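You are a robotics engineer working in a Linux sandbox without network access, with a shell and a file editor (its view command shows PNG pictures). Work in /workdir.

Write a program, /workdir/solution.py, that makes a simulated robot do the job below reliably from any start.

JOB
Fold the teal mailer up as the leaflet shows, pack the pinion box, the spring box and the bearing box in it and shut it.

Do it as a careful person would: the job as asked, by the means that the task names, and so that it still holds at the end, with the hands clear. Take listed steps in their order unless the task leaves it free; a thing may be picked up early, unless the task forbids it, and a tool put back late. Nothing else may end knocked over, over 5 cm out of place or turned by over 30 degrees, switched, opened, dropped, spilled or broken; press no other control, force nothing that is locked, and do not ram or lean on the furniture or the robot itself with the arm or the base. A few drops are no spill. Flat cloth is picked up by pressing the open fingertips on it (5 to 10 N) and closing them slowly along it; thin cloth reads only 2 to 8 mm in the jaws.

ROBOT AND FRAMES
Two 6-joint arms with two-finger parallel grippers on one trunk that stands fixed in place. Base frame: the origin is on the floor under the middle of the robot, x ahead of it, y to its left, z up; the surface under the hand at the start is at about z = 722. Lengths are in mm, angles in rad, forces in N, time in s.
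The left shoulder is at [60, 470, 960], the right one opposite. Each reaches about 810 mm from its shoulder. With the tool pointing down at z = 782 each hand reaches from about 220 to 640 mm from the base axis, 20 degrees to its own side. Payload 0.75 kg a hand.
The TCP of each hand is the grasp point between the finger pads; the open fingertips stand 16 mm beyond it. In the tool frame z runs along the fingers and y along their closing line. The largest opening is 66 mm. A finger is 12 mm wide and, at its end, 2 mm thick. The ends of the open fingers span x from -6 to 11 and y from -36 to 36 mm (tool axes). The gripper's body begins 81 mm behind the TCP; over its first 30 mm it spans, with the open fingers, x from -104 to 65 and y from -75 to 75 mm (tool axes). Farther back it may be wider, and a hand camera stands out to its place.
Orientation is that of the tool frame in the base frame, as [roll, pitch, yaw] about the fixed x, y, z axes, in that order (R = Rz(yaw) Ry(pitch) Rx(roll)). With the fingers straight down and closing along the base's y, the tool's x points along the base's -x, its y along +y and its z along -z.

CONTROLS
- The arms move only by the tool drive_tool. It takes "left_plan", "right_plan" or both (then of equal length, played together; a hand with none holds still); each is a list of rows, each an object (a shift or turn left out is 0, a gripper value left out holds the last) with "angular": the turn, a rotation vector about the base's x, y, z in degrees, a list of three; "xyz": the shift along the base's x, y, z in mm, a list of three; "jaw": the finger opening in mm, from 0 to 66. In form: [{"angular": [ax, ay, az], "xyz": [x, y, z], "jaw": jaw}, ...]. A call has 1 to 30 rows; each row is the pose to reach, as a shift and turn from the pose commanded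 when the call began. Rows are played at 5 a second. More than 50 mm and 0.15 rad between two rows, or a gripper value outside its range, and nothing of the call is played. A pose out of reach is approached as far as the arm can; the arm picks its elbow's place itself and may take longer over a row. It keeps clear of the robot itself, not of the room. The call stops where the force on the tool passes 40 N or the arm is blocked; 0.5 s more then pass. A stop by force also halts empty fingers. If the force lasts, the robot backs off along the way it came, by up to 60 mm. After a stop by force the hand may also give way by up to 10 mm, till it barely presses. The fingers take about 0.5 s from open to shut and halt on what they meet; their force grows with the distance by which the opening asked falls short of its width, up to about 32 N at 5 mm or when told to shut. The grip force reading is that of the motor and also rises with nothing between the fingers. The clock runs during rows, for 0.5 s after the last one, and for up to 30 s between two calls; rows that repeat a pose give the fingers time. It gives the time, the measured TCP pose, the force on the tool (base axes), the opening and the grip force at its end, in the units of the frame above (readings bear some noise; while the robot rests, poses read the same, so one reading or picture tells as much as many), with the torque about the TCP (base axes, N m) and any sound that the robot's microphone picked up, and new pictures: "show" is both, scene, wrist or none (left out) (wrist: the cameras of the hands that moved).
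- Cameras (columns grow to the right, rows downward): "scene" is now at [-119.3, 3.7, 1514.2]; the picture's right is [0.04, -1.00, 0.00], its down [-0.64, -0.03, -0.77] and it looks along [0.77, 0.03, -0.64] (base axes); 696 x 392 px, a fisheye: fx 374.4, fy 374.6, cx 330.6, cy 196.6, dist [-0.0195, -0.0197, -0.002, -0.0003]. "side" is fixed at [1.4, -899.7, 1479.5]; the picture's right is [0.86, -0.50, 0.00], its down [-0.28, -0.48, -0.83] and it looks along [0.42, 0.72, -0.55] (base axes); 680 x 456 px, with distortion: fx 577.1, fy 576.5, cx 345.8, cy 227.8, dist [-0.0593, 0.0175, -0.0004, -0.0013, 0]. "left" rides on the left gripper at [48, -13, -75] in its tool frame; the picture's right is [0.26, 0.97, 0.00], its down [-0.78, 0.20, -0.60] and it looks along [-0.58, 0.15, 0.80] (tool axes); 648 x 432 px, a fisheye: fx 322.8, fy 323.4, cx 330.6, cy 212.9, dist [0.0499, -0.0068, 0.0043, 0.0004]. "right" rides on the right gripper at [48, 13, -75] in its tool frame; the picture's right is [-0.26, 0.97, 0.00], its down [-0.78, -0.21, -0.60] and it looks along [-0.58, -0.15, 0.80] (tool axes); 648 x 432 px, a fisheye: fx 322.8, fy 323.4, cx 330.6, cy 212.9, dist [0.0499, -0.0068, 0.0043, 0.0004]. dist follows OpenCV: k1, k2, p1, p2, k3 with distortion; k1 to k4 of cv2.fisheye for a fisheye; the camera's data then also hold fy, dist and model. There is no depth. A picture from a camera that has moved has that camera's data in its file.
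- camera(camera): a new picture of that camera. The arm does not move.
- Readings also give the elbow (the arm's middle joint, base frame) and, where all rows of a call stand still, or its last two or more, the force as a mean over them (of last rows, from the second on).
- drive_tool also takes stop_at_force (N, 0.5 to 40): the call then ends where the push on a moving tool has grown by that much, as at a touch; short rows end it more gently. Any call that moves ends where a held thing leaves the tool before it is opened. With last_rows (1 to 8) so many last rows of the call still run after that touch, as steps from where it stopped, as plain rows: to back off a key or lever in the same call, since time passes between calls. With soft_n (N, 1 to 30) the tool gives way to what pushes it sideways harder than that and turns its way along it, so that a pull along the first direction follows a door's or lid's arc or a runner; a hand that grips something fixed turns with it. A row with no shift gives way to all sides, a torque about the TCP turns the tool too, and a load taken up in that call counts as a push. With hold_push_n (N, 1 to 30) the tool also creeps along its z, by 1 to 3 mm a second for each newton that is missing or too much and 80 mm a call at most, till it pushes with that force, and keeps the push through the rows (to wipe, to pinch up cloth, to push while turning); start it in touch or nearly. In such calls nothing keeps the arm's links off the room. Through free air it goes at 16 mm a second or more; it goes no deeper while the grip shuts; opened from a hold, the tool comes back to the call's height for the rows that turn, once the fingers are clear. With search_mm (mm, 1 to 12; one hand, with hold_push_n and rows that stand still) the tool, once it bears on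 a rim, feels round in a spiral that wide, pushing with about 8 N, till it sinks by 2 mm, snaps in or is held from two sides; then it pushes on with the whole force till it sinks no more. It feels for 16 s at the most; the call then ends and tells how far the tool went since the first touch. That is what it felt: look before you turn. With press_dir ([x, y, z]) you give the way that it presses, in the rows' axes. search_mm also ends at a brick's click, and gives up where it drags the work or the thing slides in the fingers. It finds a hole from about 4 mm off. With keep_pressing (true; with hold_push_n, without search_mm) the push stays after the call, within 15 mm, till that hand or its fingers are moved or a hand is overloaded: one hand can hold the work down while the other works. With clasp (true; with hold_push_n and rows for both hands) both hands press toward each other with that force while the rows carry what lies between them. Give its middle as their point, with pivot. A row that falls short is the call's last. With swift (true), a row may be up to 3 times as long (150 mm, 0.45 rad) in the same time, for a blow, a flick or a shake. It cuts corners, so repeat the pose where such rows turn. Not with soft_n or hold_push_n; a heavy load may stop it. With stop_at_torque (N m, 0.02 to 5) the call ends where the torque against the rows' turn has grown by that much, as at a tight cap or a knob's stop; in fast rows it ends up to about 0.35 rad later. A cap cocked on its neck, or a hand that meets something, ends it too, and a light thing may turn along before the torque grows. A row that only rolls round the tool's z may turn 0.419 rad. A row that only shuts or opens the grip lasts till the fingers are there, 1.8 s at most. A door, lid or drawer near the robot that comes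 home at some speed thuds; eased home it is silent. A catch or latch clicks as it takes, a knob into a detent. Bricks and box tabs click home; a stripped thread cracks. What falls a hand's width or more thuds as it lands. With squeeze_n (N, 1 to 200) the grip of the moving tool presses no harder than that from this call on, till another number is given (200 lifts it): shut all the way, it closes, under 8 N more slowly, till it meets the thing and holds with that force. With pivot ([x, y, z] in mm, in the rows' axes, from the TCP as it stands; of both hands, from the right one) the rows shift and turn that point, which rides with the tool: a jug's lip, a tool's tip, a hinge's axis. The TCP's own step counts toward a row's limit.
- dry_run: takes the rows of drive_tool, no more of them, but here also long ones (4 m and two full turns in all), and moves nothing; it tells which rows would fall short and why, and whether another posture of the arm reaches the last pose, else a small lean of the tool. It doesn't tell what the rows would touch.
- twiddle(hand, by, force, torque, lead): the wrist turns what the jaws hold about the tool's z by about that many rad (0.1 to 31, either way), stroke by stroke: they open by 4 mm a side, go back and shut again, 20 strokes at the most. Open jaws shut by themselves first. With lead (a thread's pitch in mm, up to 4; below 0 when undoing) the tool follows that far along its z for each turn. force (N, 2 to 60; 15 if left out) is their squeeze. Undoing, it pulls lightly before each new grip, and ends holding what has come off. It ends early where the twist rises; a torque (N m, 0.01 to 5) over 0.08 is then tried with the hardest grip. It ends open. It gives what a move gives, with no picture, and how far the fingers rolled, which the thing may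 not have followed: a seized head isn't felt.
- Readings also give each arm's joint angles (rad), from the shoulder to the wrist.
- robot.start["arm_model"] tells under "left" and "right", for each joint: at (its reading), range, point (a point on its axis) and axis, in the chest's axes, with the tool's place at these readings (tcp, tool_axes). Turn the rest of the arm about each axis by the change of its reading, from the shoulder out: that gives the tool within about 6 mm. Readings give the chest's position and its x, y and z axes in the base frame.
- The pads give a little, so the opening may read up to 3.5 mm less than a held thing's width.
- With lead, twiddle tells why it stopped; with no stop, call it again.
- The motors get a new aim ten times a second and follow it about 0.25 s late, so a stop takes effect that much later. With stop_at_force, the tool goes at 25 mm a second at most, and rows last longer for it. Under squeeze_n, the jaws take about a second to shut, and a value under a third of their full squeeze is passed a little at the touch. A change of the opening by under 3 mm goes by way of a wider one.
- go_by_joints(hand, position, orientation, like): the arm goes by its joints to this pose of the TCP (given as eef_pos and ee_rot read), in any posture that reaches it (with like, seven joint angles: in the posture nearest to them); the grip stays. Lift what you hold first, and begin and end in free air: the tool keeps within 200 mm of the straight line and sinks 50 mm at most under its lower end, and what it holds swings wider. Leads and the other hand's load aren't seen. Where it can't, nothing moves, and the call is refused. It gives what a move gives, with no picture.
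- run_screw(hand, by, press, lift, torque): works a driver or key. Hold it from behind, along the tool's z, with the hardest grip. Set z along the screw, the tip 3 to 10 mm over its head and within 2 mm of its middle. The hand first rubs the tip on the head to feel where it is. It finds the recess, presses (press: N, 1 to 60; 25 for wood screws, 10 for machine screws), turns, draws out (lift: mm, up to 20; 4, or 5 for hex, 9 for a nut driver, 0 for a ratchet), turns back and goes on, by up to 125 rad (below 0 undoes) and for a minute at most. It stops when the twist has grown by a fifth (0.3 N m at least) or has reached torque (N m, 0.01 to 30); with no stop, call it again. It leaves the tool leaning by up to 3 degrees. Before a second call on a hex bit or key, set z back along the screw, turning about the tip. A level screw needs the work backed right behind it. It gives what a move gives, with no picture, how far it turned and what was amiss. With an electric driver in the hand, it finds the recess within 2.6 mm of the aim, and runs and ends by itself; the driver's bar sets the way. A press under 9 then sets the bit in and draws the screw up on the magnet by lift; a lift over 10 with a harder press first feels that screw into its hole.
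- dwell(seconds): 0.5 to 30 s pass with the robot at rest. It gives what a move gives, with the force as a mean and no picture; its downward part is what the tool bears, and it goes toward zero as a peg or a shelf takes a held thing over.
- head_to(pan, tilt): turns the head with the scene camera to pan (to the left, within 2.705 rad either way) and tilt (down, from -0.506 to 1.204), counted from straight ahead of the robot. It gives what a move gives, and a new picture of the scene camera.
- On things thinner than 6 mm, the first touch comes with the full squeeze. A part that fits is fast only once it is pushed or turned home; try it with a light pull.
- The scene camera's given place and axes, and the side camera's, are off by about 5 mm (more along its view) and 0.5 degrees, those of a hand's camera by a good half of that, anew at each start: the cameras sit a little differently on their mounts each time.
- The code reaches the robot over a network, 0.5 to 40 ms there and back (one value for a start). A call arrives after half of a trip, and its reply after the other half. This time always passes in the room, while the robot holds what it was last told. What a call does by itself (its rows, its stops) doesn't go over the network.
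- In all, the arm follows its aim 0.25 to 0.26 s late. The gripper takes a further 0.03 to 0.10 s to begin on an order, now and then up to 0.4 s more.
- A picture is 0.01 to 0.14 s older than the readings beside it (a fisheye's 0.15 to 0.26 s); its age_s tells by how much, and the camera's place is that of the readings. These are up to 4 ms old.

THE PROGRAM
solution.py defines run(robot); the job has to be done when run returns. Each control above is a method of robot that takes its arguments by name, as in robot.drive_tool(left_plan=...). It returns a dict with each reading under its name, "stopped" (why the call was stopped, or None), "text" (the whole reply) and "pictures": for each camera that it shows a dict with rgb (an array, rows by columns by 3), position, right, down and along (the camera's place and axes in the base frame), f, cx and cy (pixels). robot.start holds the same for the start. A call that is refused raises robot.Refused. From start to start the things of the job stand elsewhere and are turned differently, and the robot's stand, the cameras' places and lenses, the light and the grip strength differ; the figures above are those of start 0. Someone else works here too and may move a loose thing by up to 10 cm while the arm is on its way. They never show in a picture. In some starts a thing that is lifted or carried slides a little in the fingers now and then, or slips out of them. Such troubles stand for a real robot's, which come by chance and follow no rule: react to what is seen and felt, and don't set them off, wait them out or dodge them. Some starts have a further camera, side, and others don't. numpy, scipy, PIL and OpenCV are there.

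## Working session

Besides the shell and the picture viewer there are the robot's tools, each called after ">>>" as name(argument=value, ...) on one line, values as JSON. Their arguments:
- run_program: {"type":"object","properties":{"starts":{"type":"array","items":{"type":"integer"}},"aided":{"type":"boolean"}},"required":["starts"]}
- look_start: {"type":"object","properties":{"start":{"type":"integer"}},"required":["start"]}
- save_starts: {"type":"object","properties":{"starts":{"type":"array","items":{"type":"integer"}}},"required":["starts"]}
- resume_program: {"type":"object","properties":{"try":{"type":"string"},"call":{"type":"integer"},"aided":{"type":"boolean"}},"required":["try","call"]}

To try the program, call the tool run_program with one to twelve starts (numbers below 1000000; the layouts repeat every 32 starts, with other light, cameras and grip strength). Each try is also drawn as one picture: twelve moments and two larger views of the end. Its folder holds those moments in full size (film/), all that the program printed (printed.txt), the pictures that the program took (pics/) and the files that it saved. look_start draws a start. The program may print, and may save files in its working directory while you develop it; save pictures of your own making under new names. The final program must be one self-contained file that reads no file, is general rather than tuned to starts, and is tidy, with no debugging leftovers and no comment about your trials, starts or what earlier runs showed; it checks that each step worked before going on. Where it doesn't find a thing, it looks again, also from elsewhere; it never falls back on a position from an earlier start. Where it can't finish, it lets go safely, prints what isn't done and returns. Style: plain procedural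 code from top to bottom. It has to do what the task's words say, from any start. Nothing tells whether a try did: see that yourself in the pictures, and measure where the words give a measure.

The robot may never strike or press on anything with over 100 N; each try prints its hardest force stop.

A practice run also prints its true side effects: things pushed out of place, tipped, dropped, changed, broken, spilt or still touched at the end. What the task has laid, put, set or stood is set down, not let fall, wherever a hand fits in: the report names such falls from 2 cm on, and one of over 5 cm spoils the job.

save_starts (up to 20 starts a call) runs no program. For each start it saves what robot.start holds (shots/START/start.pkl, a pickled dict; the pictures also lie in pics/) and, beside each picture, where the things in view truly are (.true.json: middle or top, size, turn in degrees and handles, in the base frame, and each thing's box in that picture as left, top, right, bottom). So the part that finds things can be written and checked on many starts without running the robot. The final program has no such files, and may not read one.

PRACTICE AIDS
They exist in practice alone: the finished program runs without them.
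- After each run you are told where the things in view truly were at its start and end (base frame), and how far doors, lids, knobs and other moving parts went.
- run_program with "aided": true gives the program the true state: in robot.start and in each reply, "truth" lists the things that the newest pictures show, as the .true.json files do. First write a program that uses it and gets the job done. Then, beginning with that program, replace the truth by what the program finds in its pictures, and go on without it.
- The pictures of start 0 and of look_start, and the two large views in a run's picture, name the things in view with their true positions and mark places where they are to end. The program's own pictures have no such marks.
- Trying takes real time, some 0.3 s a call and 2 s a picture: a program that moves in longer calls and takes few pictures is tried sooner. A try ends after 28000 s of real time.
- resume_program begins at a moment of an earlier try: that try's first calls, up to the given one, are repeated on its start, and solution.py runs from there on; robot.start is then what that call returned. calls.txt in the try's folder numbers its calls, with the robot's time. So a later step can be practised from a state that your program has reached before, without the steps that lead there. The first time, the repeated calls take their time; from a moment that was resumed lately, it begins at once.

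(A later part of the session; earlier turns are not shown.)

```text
truly, at the end (base frame, mm): teal mailer middle [386.0, 108.0, 723.0], turned -88.0 degrees; teal mailer inside top [390.0, 108.0, 725.0], turned -88.0 degrees; spring box middle [392.0, 111.0, 749.0], turned -178.0 degrees; bearing box middle [394.0, 110.0, 765.0], turned -178.0 degrees; teal mailer left wall top middle [383.0, 188.0, 784.0], turned to 92.7 degrees (shut 90.0, open 0.0); teal mailer left outer wall middle [383.0, 191.0, 754.0], turned to 89.6 degrees (shut 90.0, open 0.0); teal mailer left front ear middle [353.0, 187.0, 753.0], turned to 89.4 degrees (shut 90.0, open 0.0); teal mailer left lid wing middle [385.0, 178.0, 760.0], turned to 94.7 degrees (shut 90.0, open 0.0); teal mailer left inner wall middle [383.0, 184.0, 755.0], turned to 86.6 degrees (shut 90.0, open 0.0); teal mailer left back ear middle [412.0, 189.0, 752.0], turned to 89.5 degrees (shut 90.0, open 0.0); order tray middle [431.0, -184.0, 728.0], turned -96.0 degrees; green club t-shirt middle [367.0, -394.0, 748.0], its own corners (two of the hem, then the upper outer ends) [[473.0, -445.0, 724.0], [379.0, -350.0, 724.0], [376.0, -381.0, 728.0], [411.0, -483.0, 723.0]], the middle of its top edge [301.0, -378.0, 726.0], 22% lying open; teal mailer lid middle [386.0, 108.0, 782.0], turned to 91.1 degrees (shut 90.0, open 0.0); orange club t-shirt middle [364.0, 456.0, 744.0], its own corners (two of the hem, then the upper outer ends) [[256.0, 515.0, 724.0], [350.0, 420.0, 724.0], [356.0, 448.0, 726.0], [319.0, 552.0, 723.0]], the middle of its top edge [430.0, 446.0, 726.0], 23% lying open; teal mailer tuck flap middle [337.0, 106.0, 753.0], turned to 88.5 degrees (shut 90.0, open 0.0); teal mailer front wall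 middle [333.0, 106.0, 754.0], turned to 87.6 degrees (shut 90.0, open 0.0)
truly, parts that move: teal mailer back wall turns from 90 (shut) to 0 (open) degrees: -0 at the start, -0.1 to 157.6 on the way, 91.2 at the end; teal mailer left outer wall turns from 90 (shut) to 0 (open) degrees: -0 at the start, -0.2 to 91.2 on the way, 89.6 at the end; teal mailer left back ear turns from 90 (shut) to 0 (open) degrees: 0 at the start, -60.7 to 150.5 on the way, 89.5 at the end; teal mailer front wall turns from 90 (shut) to 0 (open) degrees: 0 at the start, 0 to 158.6 on the way, 87.6 at the end; teal mailer left wall top turns from 90 (shut) to 0 (open) degrees: -0 at the start, -0.2 to 99.2 on the way, 92.7 at the end; teal mailer left front ear turns from 90 (shut) to 0 (open) degrees: -0 at the start, -69.3 to 150.6 on the way, 89.4 at the end; teal mailer lid turns from 90 (shut) to 0 (open) degrees: -0 at the start, -21.2 to 91.4 on the way, 91.1 at the end; teal mailer right outer wall turns from 90 (shut) to 0 (open) degrees: -0 at the start, -0.3 to 90.4 on the way, 89.6 at the end
The mailer is folded, packed and shut.

start 246: the program ran to its end; ended at 1021 s after 549 calls; force stops 0; side effects: none; picture: runs/102_start246/film.png
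truly, at the start (base frame, mm): teal mailer middle [356.0, 156.0, 723.0], turned -92.0 degrees; pinion box middle [379.0, -190.0, 734.0], turned -84.0 degrees; teal mailer inside top [360.0, 156.0, 725.0], turned -92.0 degrees; spring box middle [459.0, -182.0, 734.0], turned -84.0 degrees; bearing box middle [537.0, -174.0, 734.0], turned -84.0 degrees; teal mailer front wall middle [274.0, 158.0, 723.0], turned to 0.0 degrees (shut 90.0, open 0.0); teal mailer right front ear middle [272.0, 56.0, 723.0], turned to -0.0 degrees (shut 90.0, open 0.0); teal mailer right outer wall middle [353.0, 42.0, 723.0], turned to -0.0 degrees (shut 90.0, open 0.0); teal mailer back wall middle [438.0, 153.0, 723.0], turned to -0.0 degrees (shut 90.0, open 0.0); teal mailer right wall top middle [352.0, 8.0, 723.0], turned to 0.0 degrees (shut 90.0, open 0.0); teal mailer right back ear middle [433.0, 51.0, 723.0], turned to 0.0 degrees (shut 90.0, open 0.0); teal mailer left front ear middle [279.0, 261.0, 723.0], turned to -0.0 degrees (shut 90.0, open 0.0); teal mailer left outer wall middle [359.0, 270.0, 723.0], turned to -0.0 degrees (shut 90.0, open 0.0); teal mailer right inner wall middle [351.0, -25.0, 723.0], turned to 0.0 degrees (shut 90.0, open 0.0); order tray middle [459.0, -182.0, 728.0], turned -84.0 degrees; teal mailer left back ear middle [440.0, 256.0, 723.0], turned to 0.0 degrees (shut 90.0, open 0.0)
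truly, at the end (base frame, mm): teal mailer middle [387.0, 103.0, 723.0], turned -89.0 degrees; pinion box middle [391.0, 105.0, 733.0], turned -178.0 degrees; teal mailer inside top [391.0, 103.0, 725.0], turned -89.0 degrees; spring box middle [392.0, 105.0, 749.0], turned -177.0 degrees; bearing box middle [390.0, 106.0, 765.0], turned -178.0 degrees; teal mailer left wall top middle [385.0, 183.0, 784.0], turned to 92.9 degrees (shut 90.0, open 0.0); teal mailer left front ear middle [354.0, 182.0, 754.0], turned to 89.4 degrees (shut 90.0, open 0.0); teal mailer left outer wall middle [385.0, 186.0, 754.0], turned to 89.6 degrees (shut 90.0, open 0.0); teal mailer left lid wing middle [386.0, 172.0, 760.0], turned to 96.0 degrees (shut 90.0, open 0.0); teal mailer left inner wall middle [385.0, 179.0, 755.0], turned to 86.4 degrees (shut 90.0, open 0.0); teal mailer left back ear middle [413.0, 183.0, 752.0], turned to 89.5 degrees (shut 90.0, open 0.0); teal mailer lid middle [387.0, 103.0, 782.0], turned to 91.1 degrees (shut 90.0, open 0.0); green club t-shirt middle [367.0, -394.0, 748.0], its own corners (two of the hem, then the upper outer ends) [[473.0, -445.0, 724.0], [379.0, -350.0, 724.0], [376.0, -381.0, 728.0], [411.0, -483.0, 723.0]], the middle of its top edge [301.0, -378.0, 726.0], 22% lying open; order tray middle [459.0, -182.0, 728.0], turned -84.0 degrees; orange club t-shirt middle [364.0, 456.0, 745.0], its own corners (two of the hem, then the upper outer ends) [[256.0, 515.0, 724.0], [351.0, 420.0, 724.0], [355.0, 448.0, 727.0], [319.0, 552.0, 723.0]], the middle of its top edge [430.0, 446.0, 726.0], 23% lying open; teal mailer tuck flap middle [338.0, 102.0, 754.0], turned to 88.4 degrees (shut 90.0, open 0.0)
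truly, parts that move: teal mailer front wall turns from 90 (shut) to 0 (open) degrees: 0 at the start, 0 to 160.2 on the way, 86.4 at the end; teal mailer right front ear turns from 90 (shut) to 0 (open) degrees: -0 at the start, -74.5 to 159.4 on the way, 89.4 at the end; teal mailer right outer wall turns from 90 (shut) to 0 (open) degrees: -0 at the start, -0.4 to 90.3 on the way, 89.6 at the end; teal mailer back wall turns from 90 (shut) to 0 (open) degrees: -0 at the start, -0.1 to 157.9 on the way, 91.3 at the end; teal mailer right wall top turns from 90 (shut) to 0 (open) degrees: 0 at the start, -0.1 to 98.2 on the way, 94.9 at the end; teal mailer right back ear turns from 90 (shut) to 0 (open) degrees: 0 at the start, -67.5 to 150.7 on the way, 89.5 at the end; teal mailer left front ear turns from 90 (shut) to 0 (open) degrees: -0 at the start, -74.5 to 148.2 on the way, 89.4 at the end; teal mailer left outer wall turns from 90 (shut) to 0 (open) degrees: -0 at the start, -0.2 to 91.1 on the way, 89.6 at the end
The mailer is folded, packed and shut.

start 247: the program ran to its end; ended at 1031 s after 573 calls; force stops 0; side effects: none; picture: runs/102_start247/film.png
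truly, at the start (base frame, mm): teal mailer middle [300.0, 138.0, 723.0], turned -119.0 degrees; pinion box middle [368.0, -125.0, 734.0], turned -83.0 degrees; teal mailer inside top [304.0, 136.0, 725.0], turned -119.0 degrees; spring box middle [448.0, -115.0, 734.0], turned -83.0 degrees; bearing box middle [525.0, -106.0, 734.0], turned -83.0 degrees; teal mailer left back ear middle [420.0, 189.0, 723.0], turned to 0.0 degrees (shut 90.0, open 0.0); teal mailer back wall middle [372.0, 98.0, 723.0], turned to -0.0 degrees (shut 90.0, open 0.0); teal mailer left outer wall middle [355.0, 238.0, 723.0], turned to -0.0 degrees (shut 90.0, open 0.0); order tray middle [448.0, -115.0, 728.0], turned -83.0 degrees; teal mailer left wall top middle [371.0, 267.0, 723.0], turned to -0.0 degrees (shut 90.0, open 0.0); teal mailer left lid wing middle [488.0, 142.0, 723.0], turned to 0.0 degrees (shut 90.0, open 0.0); teal mailer lid middle [443.0, 59.0, 723.0], turned to -0.0 degrees (shut 90.0, open 0.0); teal mailer left inner wall middle [387.0, 296.0, 723.0], turned to -0.0 degrees (shut 90.0, open 0.0); teal mailer left front ear middle [279.0, 266.0, 723.0], turned to -0.0 degrees (shut 90.0, open 0.0); green club t-shirt middle [367.0, -344.0, 748.0], its own corners (two of the hem, then the upper outer ends) [[473.0, -395.0, 724.0], [379.0, -300.0, 724.0], [376.0, -331.0, 728.0], [411.0, -433.0, 723.0]], the middle of its top edge [301.0, -328.0, 726.0], 22% lying open; teal mailer right lid wing middle [397.0, -23.0, 723.0], turned to 0.0 degrees (shut 90.0, open 0.0)
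truly, at the end (base frame, mm): teal mailer middle [386.0, 97.0, 723.0], turned -90.0 degrees; pinion box middle [392.0, 98.0, 733.0], turned -179.0 degrees; teal mailer inside top [390.0, 97.0, 725.0], turned -90.0 degrees; spring box middle [393.0, 98.0, 749.0], turned -179.0 degrees; bearing box middle [390.0, 99.0, 765.0], turned -179.0 degrees; teal mailer left wall top middle [386.0, 178.0, 784.0], turned to 92.8 degrees (shut 90.0, open 0.0); green club t-shirt middle [367.0, -344.0, 748.0], its own corners (two of the hem, then the upper outer ends) [[473.0, -395.0, 724.0], [379.0, -300.0, 724.0], [376.0, -331.0, 728.0], [411.0, -433.0, 723.0]], the middle of its top edge [301.0, -328.0, 726.0], 22% lying open; teal mailer left front ear middle [355.0, 177.0, 754.0], turned to 89.4 degrees (shut 90.0, open 0.0); teal mailer left outer wall middle [386.0, 181.0, 754.0], turned to 89.6 degrees (shut 90.0, open 0.0); teal mailer left lid wing middle [387.0, 167.0, 760.0], turned to 96.1 degrees (shut 90.0, open 0.0); teal mailer left inner wall middle [386.0, 174.0, 755.0], turned to 86.5 degrees (shut 90.0, open 0.0); teal mailer left back ear middle [414.0, 178.0, 752.0], turned to 89.5 degrees (shut 90.0, open 0.0); teal mailer lid middle [386.0, 97.0, 783.0], turned to 91.0 degrees (shut 90.0, open 0.0); teal mailer tuck flap middle [337.0, 97.0, 754.0], turned to 88.5 degrees (shut 90.0, open 0.0); teal mailer front wall middle [333.0, 97.0, 754.0], turned to 87.4 degrees (shut 90.0, open 0.0); order tray middle [447.0, -116.0, 728.0], turned -83.0 degrees
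truly, parts that move: teal mailer left back ear turns from 90 (shut) to 0 (open) degrees: 0 at the start, -60.7 to 144.7 on the way, 89.5 at the end; teal mailer back wall turns from 90 (shut) to 0 (open) degrees: -0 at the start, -0.1 to 157.4 on the way, 91.2 at the end; teal mailer left outer wall turns from 90 (shut) to 0 (open) degrees: -0 at the start, -0.2 to 90.4 on the way, 89.6 at the end; teal mailer left wall top turns from 90 (shut) to 0 (open) degrees: -0 at the start, -0.1 to 98.3 on the way, 92.8 at the end; teal mailer left lid wing turns from 90 (shut) to 0 (open) degrees: 0 at the start, 0 to 161.1 on the way, 96.1 at the end; teal mailer lid turns from 90 (shut) to 0 (open) degrees: -0 at the start, -21.9 to 91.4 on the way, 91 at the end; teal mailer left inner wall turns from 90 (shut) to 0 (open) degrees: -0 at the start, -0 to 110.6 on the way, 86.5 at the end; teal mailer left front ear turns from 90 (shut) to 0 (open) degrees: -0 at the start, -68.2 to 147.2 on the way, 89.4 at the end
The mailer is folded, packed and shut.

start 248: the program ran to its end; ended at 1046 s after 567 calls; force stops 0; side effects: none; picture: runs/102_start248/film.png
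truly, at the start (base frame, mm): teal mailer middle [301.0, 229.0, 723.0], turned -104.0 degrees; pinion box middle [271.0, -81.0, 734.0], turned -85.0 degrees; teal mailer inside top [304.0, 228.0, 725.0], turned -104.0 degrees; spring box middle [351.0, -74.0, 734.0], turned -85.0 degrees; bearing box middle [428.0, -66.0, 734.0], turned -85.0 degrees; order tray middle [351.0, -74.0, 728.0], turned -85.0 degrees; teal mailer right inner wall middle [258.0, 54.0, 723.0], turned to -0.0 degrees (shut 90.0, open 0.0); teal mailer right wall top middle [266.0, 86.0, 723.0], turned to -0.0 degrees (shut 90.0, open 0.0); teal mailer right back ear middle [355.0, 111.0, 723.0], turned to 0.0 degrees (shut 90.0, open 0.0); green club t-shirt middle [317.0, -294.0, 748.0], its own corners (two of the hem, then the upper outer ends) [[423.0, -345.0, 724.0], [329.0, -250.0, 724.0], [326.0, -281.0, 728.0], [361.0, -383.0, 723.0]], the middle of its top edge [251.0, -278.0, 726.0], 22% lying open; teal mailer right lid wing middle [436.0, 99.0, 723.0], turned to 0.0 degrees (shut 90.0, open 0.0); teal mailer right outer wall middle [274.0, 119.0, 723.0], turned to -0.0 degrees (shut 90.0, open 0.0); teal mailer left outer wall middle [328.0, 340.0, 723.0], turned to -0.0 degrees (shut 90.0, open 0.0); teal mailer left back ear middle [403.0, 310.0, 723.0], turned to 0.0 degrees (shut 90.0, open 0.0); teal mailer left wall top middle [336.0, 373.0, 723.0], turned to -0.0 degrees (shut 90.0, open 0.0); teal mailer left inner wall middle [343.0, 405.0, 723.0], turned to -0.0 degrees (shut 90.0, open 0.0)
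truly, at the end (base frame, mm): teal mailer middle [383.0, 100.0, 723.0], turned -89.0 degrees; pinion box middle [388.0, 101.0, 733.0], turned -178.0 degrees; teal mailer inside top [387.0, 101.0, 725.0], turned -89.0 degrees; spring box middle [391.0, 102.0, 749.0], turned -177.0 degrees; bearing box middle [387.0, 102.0, 765.0], turned -178.0 degrees; teal mailer left wall top middle [381.0, 181.0, 784.0], turned to 93.1 degrees (shut 90.0, open 0.0); green club t-shirt middle [317.0, -294.0, 748.0], its own corners (two of the hem, then the upper outer ends) [[423.0, -345.0, 724.0], [329.0, -250.0, 724.0], [326.0, -281.0, 728.0], [361.0, -383.0, 723.0]], the middle of its top edge [251.0, -278.0, 726.0], 22% lying open; teal mailer left outer wall middle [381.0, 184.0, 754.0], turned to 89.6 degrees (shut 90.0, open 0.0); teal mailer left lid wing middle [382.0, 171.0, 760.0], turned to 94.3 degrees (shut 90.0, open 0.0); teal mailer left front ear middle [351.0, 180.0, 753.0], turned to 89.4 degrees (shut 90.0, open 0.0); teal mailer left inner wall middle [381.0, 177.0, 754.0], turned to 86.2 degrees (shut 90.0, open 0.0); teal mailer left back ear middle [409.0, 181.0, 752.0], turned to 89.5 degrees (shut 90.0, open 0.0); teal mailer lid middle [383.0, 100.0, 783.0], turned to 91.0 degrees (shut 90.0, open 0.0); teal mailer tuck flap middle [334.0, 99.0, 754.0], turned to 88.5 degrees (shut 90.0, open 0.0); teal mailer front wall middle [331.0, 99.0, 754.0], turned to 88.0 degrees (shut 90.0, open 0.0); teal mailer back wall middle [434.0, 102.0, 754.0], turned to 91.2 degrees (shut 90.0, open 0.0)
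truly, parts that move: teal mailer right inner wall turns from 90 (shut) to 0 (open) degrees: -0 at the start, -0 to 109.3 on the way, 84.8 at the end; teal mailer right wall top turns from 90 (shut) to 0 (open) degrees: -0 at the start, -0 to 99.2 on the way, 94.5 at the end; teal mailer right back ear turns from 90 (shut) to 0 (open) degrees: 0 at the start, -69.7 to 150.2 on the way, 89.5 at the end; teal mailer right lid wing turns from 90 (shut) to 0 (open) degrees: 0 at the start, -22.7 to 160.3 on the way, 91.4 at the end; teal mailer right outer wall turns from 90 (shut) to 0 (open) degrees: -0 at the start, -0.2 to 90.4 on the way, 89.6 at the end; teal mailer left outer wall turns from 90 (shut) to 0 (open) degrees: -0 at the start, -0.2 to 90.7 on the way, 89.6 at the end; teal mailer left back ear turns from 90 (shut) to 0 (open) degrees: 0 at the start, -64 to 146.6 on the way, 89.5 at the end; teal mailer left wall top turns from 90 (shut) to 0 (open) degrees: -0 at the start, -0.2 to 98.9 on the way, 93.1 at the end
The mailer is folded, packed and shut.

start 253: the program ran to its end; ended at 1021 s after 571 calls; force stops 0; side effects: none; picture: runs/102_start253/film.png
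truly, at the start (base frame, mm): teal mailer middle [344.0, 176.0, 723.0], turned -112.0 degrees; pinion box middle [396.0, -86.0, 734.0], turned -77.0 degrees; teal mailer inside top [348.0, 174.0, 725.0], turned -112.0 degrees; spring box middle [474.0, -68.0, 734.0], turned -77.0 degrees; bearing box middle [550.0, -50.0, 734.0], turned -77.0 degrees; teal mailer right inner wall middle [277.0, 8.0, 723.0], turned to -0.0 degrees (shut 90.0, open 0.0); order tray middle [474.0, -68.0, 728.0], turned -77.0 degrees; teal mailer right wall top middle [289.0, 39.0, 723.0], turned to -0.0 degrees (shut 90.0, open 0.0); teal mailer right back ear middle [381.0, 51.0, 723.0], turned to 0.0 degrees (shut 90.0, open 0.0); green club t-shirt middle [417.0, -294.0, 748.0], its own corners (two of the hem, then the upper outer ends) [[523.0, -345.0, 724.0], [429.0, -250.0, 724.0], [426.0, -281.0, 728.0], [461.0, -383.0, 723.0]], the middle of its top edge [351.0, -278.0, 726.0], 22% lying open; teal mailer right outer wall middle [302.0, 70.0, 723.0], turned to -0.0 degrees (shut 90.0, open 0.0); teal mailer right lid wing middle [460.0, 28.0, 723.0], turned to 0.0 degrees (shut 90.0, open 0.0); teal mailer left outer wall middle [387.0, 282.0, 723.0], turned to -0.0 degrees (shut 90.0, open 0.0); teal mailer left wall top middle [399.0, 313.0, 723.0], turned to -0.0 degrees (shut 90.0, open 0.0); teal mailer left front ear middle [308.0, 301.0, 723.0], turned to -0.0 degrees (shut 90.0, open 0.0); teal mailer left back ear middle [457.0, 241.0, 723.0], turned to 0.0 degrees (shut 90.0, open 0.0)
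truly, at the end (base frame, mm): teal mailer middle [372.0, 100.0, 724.0], turned -87.0 degrees; pinion box middle [380.0, 101.0, 733.0], turned -179.0 degrees; teal mailer inside top [376.0, 100.0, 725.0], turned -87.0 degrees; spring box middle [377.0, 101.0, 749.0], turned -178.0 degrees; bearing box middle [379.0, 103.0, 765.0], turned -178.0 degrees; teal mailer left wall top middle [368.0, 180.0, 784.0], turned to 93.4 degrees (shut 90.0, open 0.0); green club t-shirt middle [417.0, -294.0, 748.0], its own corners (two of the hem, then the upper outer ends) [[523.0, -345.0, 724.0], [429.0, -250.0, 724.0], [426.0, -281.0, 728.0], [461.0, -383.0, 723.0]], the middle of its top edge [351.0, -278.0, 726.0], 22% lying open; teal mailer left lid wing middle [369.0, 172.0, 760.0], turned to 90.6 degrees (shut 90.0, open 0.0); teal mailer left outer wall middle [368.0, 183.0, 754.0], turned to 89.6 degrees (shut 90.0, open 0.0); teal mailer left front ear middle [337.0, 178.0, 754.0], turned to 89.4 degrees (shut 90.0, open 0.0); teal mailer left inner wall middle [368.0, 176.0, 754.0], turned to 86.0 degrees (shut 90.0, open 0.0); teal mailer left back ear middle [396.0, 181.0, 752.0], turned to 89.5 degrees (shut 90.0, open 0.0); teal mailer lid middle [372.0, 100.0, 783.0], turned to 90.9 degrees (shut 90.0, open 0.0); teal mailer tuck flap middle [323.0, 97.0, 754.0], turned to 88.5 degrees (shut 90.0, open 0.0); teal mailer front wall middle [319.0, 97.0, 754.0], turned to 86.4 degrees (shut 90.0, open 0.0); teal mailer back wall middle [423.0, 102.0, 754.0], turned to 91.3 degrees (shut 90.0, open 0.0)
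truly, parts that move: teal mailer right inner wall turns from 90 (shut) to 0 (open) degrees: -0 at the start, -0 to 110.5 on the way, 84.4 at the end; teal mailer right wall top turns from 90 (shut) to 0 (open) degrees: -0 at the start, -0 to 98.5 on the way, 95 at the end; teal mailer right back ear turns from 90 (shut) to 0 (open) degrees: 0 at the start, -66.8 to 148.4 on the way, 89.5 at the end; teal mailer right outer wall turns from 90 (shut) to 0 (open) degrees: -0 at the start, -0.7 to 90.5 on the way, 89.6 at the end; teal mailer right lid wing turns from 90 (shut) to 0 (open) degrees: 0 at the start, -22.7 to 161 on the way, 94.4 at the end; teal mailer left outer wall turns from 90 (shut) to 0 (open) degrees: -0 at the start, -0.2 to 90.4 on the way, 89.6 at the end; teal mailer left wall top turns from 90 (shut) to 0 (open) degrees: -0 at the start, -0.2 to 98 on the way, 93.4 at the end; teal mailer left front ear turns from 90 (shut) to 0 (open) degrees: -0 at the start, -60.8 to 144.3 on the way, 89.4 at the end
The mailer is folded, packed and shut.

start 255: the program ran to its end; ended at 1040 s after 579 calls; force stops 0; side effects: none; picture: runs/102_start255/film.png
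truly, at the start (base frame, mm): teal mailer middle [411.0, 123.0, 723.0], turned -40.0 degrees; pinion box middle [279.0, -184.0, 734.0], turned -78.0 degrees; teal mailer inside top [414.0, 126.0, 725.0], turned -40.0 degrees; spring box middle [357.0, -167.0, 734.0], turned -78.0 degrees; bearing box middle [434.0, -151.0, 734.0], turned -78.0 degrees; teal mailer left front ear middle [281.0, 128.0, 723.0], turned to -0.0 degrees (shut 90.0, open 0.0); teal mailer left outer wall middle [324.0, 197.0, 723.0], turned to -0.0 degrees (shut 90.0, open 0.0); teal mailer left wall top middle [299.0, 219.0, 723.0], turned to -0.0 degrees (shut 90.0, open 0.0); teal mailer front wall middle [358.0, 61.0, 723.0], turned to 0.0 degrees (shut 90.0, open 0.0); teal mailer left inner wall middle [274.0, 240.0, 723.0], turned to -0.0 degrees (shut 90.0, open 0.0); teal mailer left back ear middle [385.0, 251.0, 723.0], turned to 0.0 degrees (shut 90.0, open 0.0); order tray middle [357.0, -167.0, 728.0], turned -78.0 degrees; teal mailer back wall middle [464.0, 186.0, 723.0], turned to -0.0 degrees (shut 90.0, open 0.0); teal mailer right front ear middle [437.0, -5.0, 723.0], turned to -0.0 degrees (shut 90.0, open 0.0); teal mailer right outer wall middle [498.0, 49.0, 723.0], turned to -0.0 degrees (shut 90.0, open 0.0); teal mailer left lid wing middle [445.0, 308.0, 723.0], turned to 0.0 degrees (shut 90.0, open 0.0)
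truly, at the end (base frame, mm): teal mailer middle [387.0, 101.0, 723.0], turned -89.0 degrees; pinion box middle [394.0, 102.0, 733.0], turned -178.0 degrees; teal mailer inside top [391.0, 102.0, 725.0], turned -89.0 degrees; spring box middle [395.0, 102.0, 749.0], turned -179.0 degrees; bearing box middle [394.0, 97.0, 765.0], turned -176.0 degrees; teal mailer left wall top middle [385.0, 182.0, 784.0], turned to 93.2 degrees (shut 90.0, open 0.0); teal mailer left front ear middle [355.0, 181.0, 753.0], turned to 89.4 degrees (shut 90.0, open 0.0); teal mailer left outer wall middle [385.0, 185.0, 754.0], turned to 89.6 degrees (shut 90.0, open 0.0); teal mailer left lid wing middle [387.0, 171.0, 760.0], turned to 95.8 degrees (shut 90.0, open 0.0); teal mailer left inner wall middle [385.0, 178.0, 754.0], turned to 86.1 degrees (shut 90.0, open 0.0); teal mailer left back ear middle [414.0, 182.0, 752.0], turned to 89.5 degrees (shut 90.0, open 0.0); order tray middle [357.0, -167.0, 728.0], turned -78.0 degrees; green club t-shirt middle [317.0, -394.0, 748.0], its own corners (two of the hem, then the upper outer ends) [[423.0, -445.0, 724.0], [329.0, -350.0, 724.0], [326.0, -381.0, 728.0], [361.0, -483.0, 723.0]], the middle of its top edge [251.0, -378.0, 726.0], 22% lying open; teal mailer lid middle [388.0, 102.0, 783.0], turned to 91.0 degrees (shut 90.0, open 0.0); orange club t-shirt middle [316.0, 460.0, 746.0], its own corners (two of the hem, then the upper outer ends) [[207.0, 515.0, 724.0], [301.0, 420.0, 724.0], [305.0, 449.0, 727.0], [269.0, 552.0, 723.0]], the middle of its top edge [380.0, 448.0, 726.0], 22% lying open; teal mailer tuck flap middle [338.0, 100.0, 754.0], turned to 88.5 degrees (shut 90.0, open 0.0)
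truly, parts that move: teal mailer left front ear turns from 90 (shut) to 0 (open) degrees: -0 at the start, -68.1 to 145.1 on the way, 89.4 at the end; teal mailer left outer wall turns from 90 (shut) to 0 (open) degrees: -0 at the start, -0.3 to 91 on the way, 89.6 at the end; teal mailer left wall top turns from 90 (shut) to 0 (open) degrees: -0 at the start, -0.1 to 99 on the way, 93.2 at the end; teal mailer front wall turns from 90 (shut) to 0 (open) degrees: 0 at the start, 0 to 158.3 on the way, 87.9 at the end; teal mailer left inner wall turns from 90 (shut) to 0 (open) degrees: -0 at the start, -0.1 to 110.5 on the way, 86.1 at the end; teal mailer left back ear turns from 90 (shut) to 0 (open) degrees: 0 at the start, -63 to 148.9 on the way, 89.5 at the end; teal mailer back wall turns from 90 (shut) to 0 (open) degrees: -0 at the start, -0.1 to 158.3 on the way, 91.3 at the end; teal mailer right front ear turns from 90 (shut) to 0 (open) degrees: -0 at the start, -68.1 to 156.4 on the way, 89.4 at the end
The mailer is folded, packed and shut.

start 239: the program ran to its end; ended at 1058 s after 576 calls; force stops 0; side effects: none; picture: runs/102_start239/film.png
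truly, at the start (base frame, mm): teal mailer middle [332.0, 115.0, 723.0], turned -97.0 degrees; pinion box middle [371.0, -190.0, 734.0], turned -85.0 degrees; teal mailer inside top [336.0, 115.0, 725.0], turned -97.0 degrees; spring box middle [451.0, -183.0, 734.0], turned -85.0 degrees; bearing box middle [529.0, -176.0, 734.0], turned -85.0 degrees; teal mailer back wall middle [414.0, 106.0, 723.0], turned to -0.0 degrees (shut 90.0, open 0.0); teal mailer right outer wall middle [319.0, 2.0, 723.0], turned to -0.0 degrees (shut 90.0, open 0.0); teal mailer right back ear middle [400.0, 4.0, 723.0], turned to 0.0 degrees (shut 90.0, open 0.0); teal mailer front wall middle [251.0, 125.0, 723.0], turned to 0.0 degrees (shut 90.0, open 0.0); teal mailer right wall top middle [315.0, -32.0, 723.0], turned to -0.0 degrees (shut 90.0, open 0.0); teal mailer right front ear middle [240.0, 23.0, 723.0], turned to -0.0 degrees (shut 90.0, open 0.0); teal mailer left outer wall middle [346.0, 228.0, 723.0], turned to -0.0 degrees (shut 90.0, open 0.0); teal mailer left back ear middle [424.0, 207.0, 723.0], turned to 0.0 degrees (shut 90.0, open 0.0); teal mailer lid middle [494.0, 96.0, 723.0], turned to -0.0 degrees (shut 90.0, open 0.0); teal mailer right inner wall middle [311.0, -64.0, 723.0], turned to -0.0 degrees (shut 90.0, open 0.0); teal mailer right lid wing middle [483.0, 2.0, 723.0], turned to 0.0 degrees (shut 90.0, open 0.0)
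truly, at the end (base frame, mm): teal mailer middle [389.0, 98.0, 723.0], turned -90.0 degrees; pinion box middle [396.0, 98.0, 733.0], turned -179.0 degrees; teal mailer inside top [393.0, 98.0, 725.0], turned -90.0 degrees; spring box middle [398.0, 99.0, 749.0], turned -179.0 degrees; bearing box middle [398.0, 98.0, 765.0], turned -179.0 degrees; teal mailer left wall top middle [389.0, 179.0, 784.0], turned to 93.2 degrees (shut 90.0, open 0.0); teal mailer left front ear middle [357.0, 178.0, 754.0], turned to 89.4 degrees (shut 90.0, open 0.0); teal mailer left outer wall middle [389.0, 182.0, 754.0], turned to 89.6 degrees (shut 90.0, open 0.0); teal mailer left lid wing middle [390.0, 168.0, 760.0], turned to 95.7 degrees (shut 90.0, open 0.0); teal mailer left inner wall middle [389.0, 175.0, 754.0], turned to 86.1 degrees (shut 90.0, open 0.0); teal mailer left back ear middle [417.0, 179.0, 752.0], turned to 89.5 degrees (shut 90.0, open 0.0); green club t-shirt middle [367.0, -394.0, 748.0], its own corners (two of the hem, then the upper outer ends) [[473.0, -445.0, 724.0], [379.0, -350.0, 724.0], [376.0, -381.0, 728.0], [411.0, -483.0, 723.0]], the middle of its top edge [301.0, -378.0, 726.0], 22% lying open; teal mailer lid middle [389.0, 98.0, 782.0], turned to 91.1 degrees (shut 90.0, open 0.0); order tray middle [451.0, -183.0, 728.0], turned -85.0 degrees; orange club t-shirt middle [364.0, 459.0, 745.0], its own corners (two of the hem, then the upper outer ends) [[256.0, 515.0, 724.0], [351.0, 420.0, 724.0], [355.0, 449.0, 727.0], [319.0, 552.0, 723.0]], the middle of its top edge [430.0, 448.0, 726.0], 22% lying open; teal mailer tuck flap middle [340.0, 98.0, 753.0], turned to 88.3 degrees (shut 90.0, open 0.0)
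truly, parts that move: teal mailer back wall turns from 90 (shut) to 0 (open) degrees: -0 at the start, -0 to 157.1 on the way, 91.3 at the end; teal mailer right outer wall turns from 90 (shut) to 0 (open) degrees: -0 at the start, -0.2 to 90.4 on the way, 89.6 at the end; teal mailer right back ear turns from 90 (shut) to 0 (open) degrees: 0 at the start, -65.2 to 147.9 on the way, 89.5 at the end; teal mailer front wall turns from 90 (shut) to 0 (open) degrees: 0 at the start, 0 to 161 on the way, 85.2 at the end; teal mailer right wall top turns from 90 (shut) to 0 (open) degrees: -0 at the start, -0 to 98 on the way, 94.6 at the end; teal mailer right front ear turns from 90 (shut) to 0 (open) degrees: -0 at the start, -77.3 to 154 on the way, 89.5 at the end; teal mailer left outer wall turns from 90 (shut) to 0 (open) degrees: -0 at the start, -0.2 to 91.2 on the way, 89.6 at the end; teal mailer left back ear turns from 90 (shut) to 0 (open) degrees: 0 at the start, -61.3 to 150.2 on the way, 89.5 at the end
The mailer is folded, packed and shut.

start 224: the program ran to its end; ended at 1061 s after 565 calls; force stops 0; side effects: none; picture: runs/102_start224/film.png
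truly, at the start (base frame, mm): teal mailer middle [404.0, 142.0, 723.0], turned -82.0 degrees; pinion box middle [366.0, -192.0, 734.0], turned -84.0 degrees; teal mailer inside top [408.0, 143.0, 725.0], turned -82.0 degrees; spring box middle [446.0, -184.0, 734.0], turned -84.0 degrees; bearing box middle [523.0, -176.0, 734.0], turned -84.0 degrees; teal mailer front wall middle [323.0, 130.0, 723.0], turned to 0.0 degrees (shut 90.0, open 0.0); teal mailer left front ear middle [309.0, 232.0, 723.0], turned to -0.0 degrees (shut 90.0, open 0.0); teal mailer right front ear middle [339.0, 29.0, 723.0], turned to -0.0 degrees (shut 90.0, open 0.0); teal mailer left outer wall middle [387.0, 255.0, 723.0], turned to -0.0 degrees (shut 90.0, open 0.0); teal mailer left wall top middle [382.0, 289.0, 723.0], turned to -0.0 degrees (shut 90.0, open 0.0); teal mailer right outer wall middle [421.0, 30.0, 723.0], turned to -0.0 degrees (shut 90.0, open 0.0); teal mailer back wall middle [485.0, 154.0, 723.0], turned to -0.0 degrees (shut 90.0, open 0.0); order tray middle [446.0, -184.0, 728.0], turned -84.0 degrees; teal mailer left inner wall middle [377.0, 321.0, 723.0], turned to -0.0 degrees (shut 90.0, open 0.0); teal mailer right wall top middle [426.0, -4.0, 723.0], turned to -0.0 degrees (shut 90.0, open 0.0); teal mailer left back ear middle [468.0, 256.0, 723.0], turned to 0.0 degrees (shut 90.0, open 0.0)
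truly, at the end (base frame, mm): teal mailer middle [383.0, 104.0, 723.0], turned -88.0 degrees; pinion box middle [391.0, 106.0, 733.0], turned -178.0 degrees; teal mailer inside top [387.0, 104.0, 725.0], turned -88.0 degrees; spring box middle [389.0, 107.0, 749.0], turned -178.0 degrees; bearing box middle [390.0, 105.0, 765.0], turned -178.0 degrees; teal mailer left wall top middle [380.0, 185.0, 784.0], turned to 93.1 degrees (shut 90.0, open 0.0); teal mailer left outer wall middle [380.0, 188.0, 754.0], turned to 89.6 degrees (shut 90.0, open 0.0); teal mailer left lid wing middle [382.0, 174.0, 760.0], turned to 95.1 degrees (shut 90.0, open 0.0); teal mailer left front ear middle [351.0, 184.0, 753.0], turned to 89.4 degrees (shut 90.0, open 0.0); teal mailer left inner wall middle [380.0, 181.0, 754.0], turned to 86.2 degrees (shut 90.0, open 0.0); teal mailer left back ear middle [408.0, 185.0, 752.0], turned to 89.5 degrees (shut 90.0, open 0.0); teal mailer lid middle [383.0, 104.0, 782.0], turned to 91.1 degrees (shut 90.0, open 0.0); order tray middle [453.0, -182.0, 728.0], turned -84.0 degrees; green club t-shirt middle [467.0, -394.0, 748.0], its own corners (two of the hem, then the upper outer ends) [[573.0, -445.0, 724.0], [479.0, -350.0, 724.0], [476.0, -381.0, 728.0], [511.0, -483.0, 723.0]], the middle of its top edge [401.0, -378.0, 726.0], 22% lying open; teal mailer tuck flap middle [334.0, 103.0, 753.0], turned to 88.4 degrees (shut 90.0, open 0.0); teal mailer front wall middle [331.0, 103.0, 754.0], turned to 89.1 degrees (shut 90.0, open 0.0)
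truly, parts that move: teal mailer front wall turns from 90 (shut) to 0 (open) degrees: 0 at the start, 0 to 160.6 on the way, 89.1 at the end; teal mailer left front ear turns from 90 (shut) to 0 (open) degrees: -0 at the start, -75.7 to 149.1 on the way, 89.4 at the end; teal mailer right front ear turns from 90 (shut) to 0 (open) degrees: -0 at the start, -75.7 to 151.3 on the way, 89.4 at the end; teal mailer left outer wall turns from 90 (shut) to 0 (open) degrees: -0 at the start, -0.1 to 90.4 on the way, 89.6 at the end; teal mailer left wall top turns from 90 (shut) to 0 (open) degrees: -0 at the start, -0.1 to 99.1 on the way, 93.1 at the end; teal mailer right outer wall turns from 90 (shut) to 0 (open) degrees: -0 at the start, -0.6 to 90.4 on the way, 89.6 at the end; teal mailer back wall turns from 90 (shut) to 0 (open) degrees: -0 at the start, -0.1 to 157 on the way, 91.3 at the end; teal mailer left inner wall turns from 90 (shut) to 0 (open) degrees: -0 at the start, -0 to 109.5 on the way, 86.2 at the end
The mailer is folded, packed and shut.

start 241: the program ran to its end; ended at 1051 s after 568 calls; force stops 0; side effects: none; picture: runs/102_start241/film.png
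truly, at the start (base frame, mm): teal mailer middle [350.0, 112.0, 723.0], turned -118.0 degrees; pinion box middle [277.0, -179.0, 734.0], turned -86.0 degrees; teal mailer inside top [354.0, 110.0, 725.0], turned -118.0 degrees; spring box middle [356.0, -174.0, 734.0], turned -86.0 degrees; bearing box middle [434.0, -169.0, 734.0], turned -86.0 degrees; teal mailer front wall middle [278.0, 151.0, 723.0], turned to 0.0 degrees (shut 90.0, open 0.0); teal mailer back wall middle [423.0, 74.0, 723.0], turned to -0.0 degrees (shut 90.0, open 0.0); teal mailer right outer wall middle [297.0, 12.0, 723.0], turned to -0.0 degrees (shut 90.0, open 0.0); teal mailer right front ear middle [231.0, 60.0, 723.0], turned to -0.0 degrees (shut 90.0, open 0.0); teal mailer right back ear middle [373.0, -16.0, 723.0], turned to 0.0 degrees (shut 90.0, open 0.0); teal mailer right wall top middle [281.0, -18.0, 723.0], turned to -0.0 degrees (shut 90.0, open 0.0); teal mailer left outer wall middle [404.0, 213.0, 723.0], turned to -0.0 degrees (shut 90.0, open 0.0); order tray middle [356.0, -174.0, 728.0], turned -86.0 degrees; teal mailer left front ear middle [328.0, 241.0, 723.0], turned to -0.0 degrees (shut 90.0, open 0.0); teal mailer left back ear middle [470.0, 165.0, 723.0], turned to 0.0 degrees (shut 90.0, open 0.0); teal mailer right inner wall middle [265.0, -47.0, 723.0], turned to -0.0 degrees (shut 90.0, open 0.0)
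truly, at the end (base frame, mm): teal mailer middle [384.0, 100.0, 724.0], turned -90.0 degrees; pinion box middle [393.0, 96.0, 733.0], turned -180.0 degrees; teal mailer inside top [388.0, 100.0, 725.0], turned -90.0 degrees; spring box middle [396.0, 98.0, 749.0], turned -180.0 degrees; bearing box middle [393.0, 99.0, 765.0], turned -180.0 degrees; teal mailer left wall top middle [385.0, 181.0, 784.0], turned to 92.6 degrees (shut 90.0, open 0.0); teal mailer left front ear middle [355.0, 181.0, 753.0], turned to 89.4 degrees (shut 90.0, open 0.0); teal mailer left outer wall middle [385.0, 184.0, 754.0], turned to 89.6 degrees (shut 90.0, open 0.0); teal mailer left lid wing middle [386.0, 172.0, 760.0], turned to 92.2 degrees (shut 90.0, open 0.0); teal mailer left inner wall middle [385.0, 177.0, 755.0], turned to 86.7 degrees (shut 90.0, open 0.0); teal mailer left back ear middle [413.0, 180.0, 752.0], turned to 89.5 degrees (shut 90.0, open 0.0); green club t-shirt middle [367.0, -394.0, 748.0], its own corners (two of the hem, then the upper outer ends) [[473.0, -445.0, 724.0], [379.0, -350.0, 724.0], [376.0, -381.0, 728.0], [411.0, -483.0, 723.0]], the middle of its top edge [301.0, -378.0, 726.0], 22% lying open; order tray middle [397.0, -158.0, 728.0], turned -85.0 degrees; teal mailer lid middle [385.0, 100.0, 783.0], turned to 91.0 degrees (shut 90.0, open 0.0); orange club t-shirt middle [364.0, 458.0, 745.0], its own corners (two of the hem, then the upper outer ends) [[256.0, 515.0, 724.0], [350.0, 420.0, 724.0], [355.0, 449.0, 726.0], [319.0, 552.0, 723.0]], the middle of its top edge [430.0, 447.0, 726.0], 22% lying open; teal mailer tuck flap middle [335.0, 101.0, 754.0], turned to 88.6 degrees (shut 90.0, open 0.0)
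truly, parts that move: teal mailer front wall turns from 90 (shut) to 0 (open) degrees: 0 at the start, 0 to 160.3 on the way, 88.4 at the end; teal mailer back wall turns from 90 (shut) to 0 (open) degrees: -0 at the start, -0.2 to 157.7 on the way, 91.3 at the end; teal mailer right outer wall turns from 90 (shut) to 0 (open) degrees: -0 at the start, -1.2 to 90.4 on the way, 89.6 at the end; teal mailer right front ear turns from 90 (shut) to 0 (open) degrees: -0 at the start, -74.8 to 155.7 on the way, 89.4 at the end; teal mailer right back ear turns from 90 (shut) to 0 (open) degrees: 0 at the start, -66.9 to 147.4 on the way, 89.5 at the end; teal mailer right wall top turns from 90 (shut) to 0 (open) degrees: -0 at the start, -0 to 98.1 on the way, 94.9 at the end; teal mailer left outer wall turns from 90 (shut) to 0 (open) degrees: -0 at the start, -0.3 to 90.4 on the way, 89.6 at the end; teal mailer left front ear turns from 90 (shut) to 0 (open) degrees: -0 at the start, -74.8 to 148.7 on the way, 89.4 at the end
The mailer is folded, packed and shut.

start 251: the program ran to its end; ended at 1043 s after 581 calls; force stops 0; side effects: none; picture: runs/102_start251/film.png
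truly, at the start (base frame, mm): teal mailer middle [334.0, 100.0, 723.0], turned -87.0 degrees; pinion box middle [317.0, -187.0, 734.0], turned -76.0 degrees; teal mailer inside top [338.0, 100.0, 725.0], turned -87.0 degrees; spring box middle [395.0, -168.0, 734.0], turned -76.0 degrees; bearing box middle [471.0, -149.0, 734.0], turned -76.0 degrees; order tray middle [395.0, -168.0, 728.0], turned -76.0 degrees; teal mailer back wall middle [416.0, 104.0, 723.0], turned to -0.0 degrees (shut 90.0, open 0.0); teal mailer front wall middle [252.0, 96.0, 723.0], turned to 0.0 degrees (shut 90.0, open 0.0); green club t-shirt middle [367.0, -393.0, 748.0], its own corners (two of the hem, then the upper outer ends) [[474.0, -445.0, 724.0], [379.0, -350.0, 724.0], [376.0, -381.0, 728.0], [411.0, -482.0, 723.0]], the middle of its top edge [301.0, -378.0, 726.0], 22% lying open; teal mailer right outer wall middle [340.0, -14.0, 723.0], turned to -0.0 degrees (shut 90.0, open 0.0); teal mailer left outer wall middle [328.0, 214.0, 723.0], turned to -0.0 degrees (shut 90.0, open 0.0); teal mailer right back ear middle [420.0, 2.0, 723.0], turned to 0.0 degrees (shut 90.0, open 0.0); teal mailer right front ear middle [259.0, -7.0, 723.0], turned to -0.0 degrees (shut 90.0, open 0.0); teal mailer left back ear middle [409.0, 206.0, 723.0], turned to 0.0 degrees (shut 90.0, open 0.0); teal mailer left front ear middle [248.0, 198.0, 723.0], turned to -0.0 degrees (shut 90.0, open 0.0); teal mailer right wall top middle [342.0, -48.0, 723.0], turned to -0.0 degrees (shut 90.0, open 0.0)
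truly, at the end (base frame, mm): teal mailer middle [385.0, 98.0, 724.0], turned -89.0 degrees; pinion box middle [395.0, 99.0, 733.0], turned -180.0 degrees; teal mailer inside top [389.0, 98.0, 725.0], turned -89.0 degrees; spring box middle [392.0, 100.0, 749.0], turned -180.0 degrees; bearing box middle [394.0, 98.0, 765.0], turned -180.0 degrees; teal mailer left wall top middle [384.0, 178.0, 784.0], turned to 93.0 degrees (shut 90.0, open 0.0); teal mailer left front ear middle [354.0, 177.0, 754.0], turned to 89.4 degrees (shut 90.0, open 0.0); teal mailer left outer wall middle [384.0, 181.0, 754.0], turned to 89.6 degrees (shut 90.0, open 0.0); teal mailer left lid wing middle [385.0, 167.0, 760.0], turned to 96.1 degrees (shut 90.0, open 0.0); teal mailer left inner wall middle [384.0, 174.0, 754.0], turned to 86.3 degrees (shut 90.0, open 0.0); teal mailer left back ear middle [412.0, 178.0, 752.0], turned to 89.5 degrees (shut 90.0, open 0.0); green club t-shirt middle [367.0, -393.0, 748.0], its own corners (two of the hem, then the upper outer ends) [[474.0, -445.0, 724.0], [379.0, -350.0, 724.0], [376.0, -381.0, 728.0], [411.0, -482.0, 723.0]], the middle of its top edge [301.0, -378.0, 726.0], 22% lying open; order tray middle [394.0, -167.0, 728.0], turned -76.0 degrees; teal mailer lid middle [385.0, 98.0, 782.0], turned to 91.0 degrees (shut 90.0, open 0.0); orange club t-shirt middle [365.0, 458.0, 744.0], its own corners (two of the hem, then the upper outer ends) [[256.0, 515.0, 724.0], [350.0, 420.0, 726.0], [355.0, 449.0, 727.0], [319.0, 552.0, 723.0]], the middle of its top edge [430.0, 447.0, 726.0], 22% lying open; teal mailer tuck flap middle [336.0, 97.0, 754.0], turned to 88.5 degrees (shut 90.0, open 0.0)
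truly, parts that move: teal mailer back wall turns from 90 (shut) to 0 (open) degrees: -0 at the start, -0 to 157.2 on the way, 91.3 at the end; teal mailer front wall turns from 90 (shut) to 0 (open) degrees: 0 at the start, 0 to 157.3 on the way, 87 at the end; teal mailer right outer wall turns from 90 (shut) to 0 (open) degrees: -0 at the start, -0.5 to 90.4 on the way, 89.6 at the end; teal mailer left outer wall turns from 90 (shut) to 0 (open) degrees: -0 at the start, -0.2 to 91 on the way, 89.6 at the end; teal mailer right back ear turns from 90 (shut) to 0 (open) degrees: 0 at the start, -65.1 to 151 on the way, 89.5 at the end; teal mailer right front ear turns from 90 (shut) to 0 (open) degrees: -0 at the start, -64 to 151.1 on the way, 89.4 at the end; teal mailer left back ear turns from 90 (shut) to 0 (open) degrees: 0 at the start, -60.2 to 152.3 on the way, 89.5 at the end; teal mailer left front ear turns from 90 (shut) to 0 (open) degrees: -0 at the start, -63.4 to 150.2 on the way, 89.4 at the end
The mailer is folded, packed and shut.
```

```bash
cd /workdir && cmp solution.py old/built_102.py && echo same && ls runs/102_start241 && ls runs/102_start241/pics | head -100 && cat runs/102_start241/printed.txt
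```

```text
same
calls.txt
film
film.png
pics
printed.txt
solution.py
000_left.json
000_left.png
000_right.json
000_right.png
000_scene.json
000_scene.png
000_side.json
000_side.png
002_scene.json
002_scene.png
004_scene.json
004_scene.png
007_left.json
007_left.png
011_left.json
011_left.png
015_left.json
015_left.png
019_left.json
019_left.png
023_left.json
023_left.png
027_left.json
027_left.png
031_left.json
031_left.png
036_right.json
036_right.png
040_right.json
040_right.png
044_right.json
044_right.png
048_right.json
048_right.png
052_right.json
052_right.png
055_scene.json
055_scene.png
057_scene.json
057_scene.png
059_scene.json
059_scene.png
061_scene.json
061_scene.png
064_scene.json
064_scene.png
065_left.json
065_left.png
077_scene.json
077_scene.png
078_left.json
078_left.png
082_scene.json
082_scene.png
083_left.json
083_left.png
094_scene.json
094_scene.png
095_left.json
095_left.png
096_right.json
096_right.png
099_scene.json
099_scene.png
100_left.json
100_left.png
116_scene.json
116_scene.png
117_left.json
117_left.png
120_scene.json
120_scene.png
121_right.json
121_right.png
129_scene.json
129_scene.png
130_left.json
130_left.png
140_scene.json
140_scene.png
141_left.json
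141_left.png
161_scene.json
161_scene.png
162_left.json
162_left.png
163_right.json
163_right.png
166_scene.json
166_scene.png
167_left.json
167_left.png
175_scene.json
175_scene.png
176_left.json
176_left.png
177_right.json
177_right.png
180_scene.json
180_scene.png
The mailer is folded, packed and shut.
```

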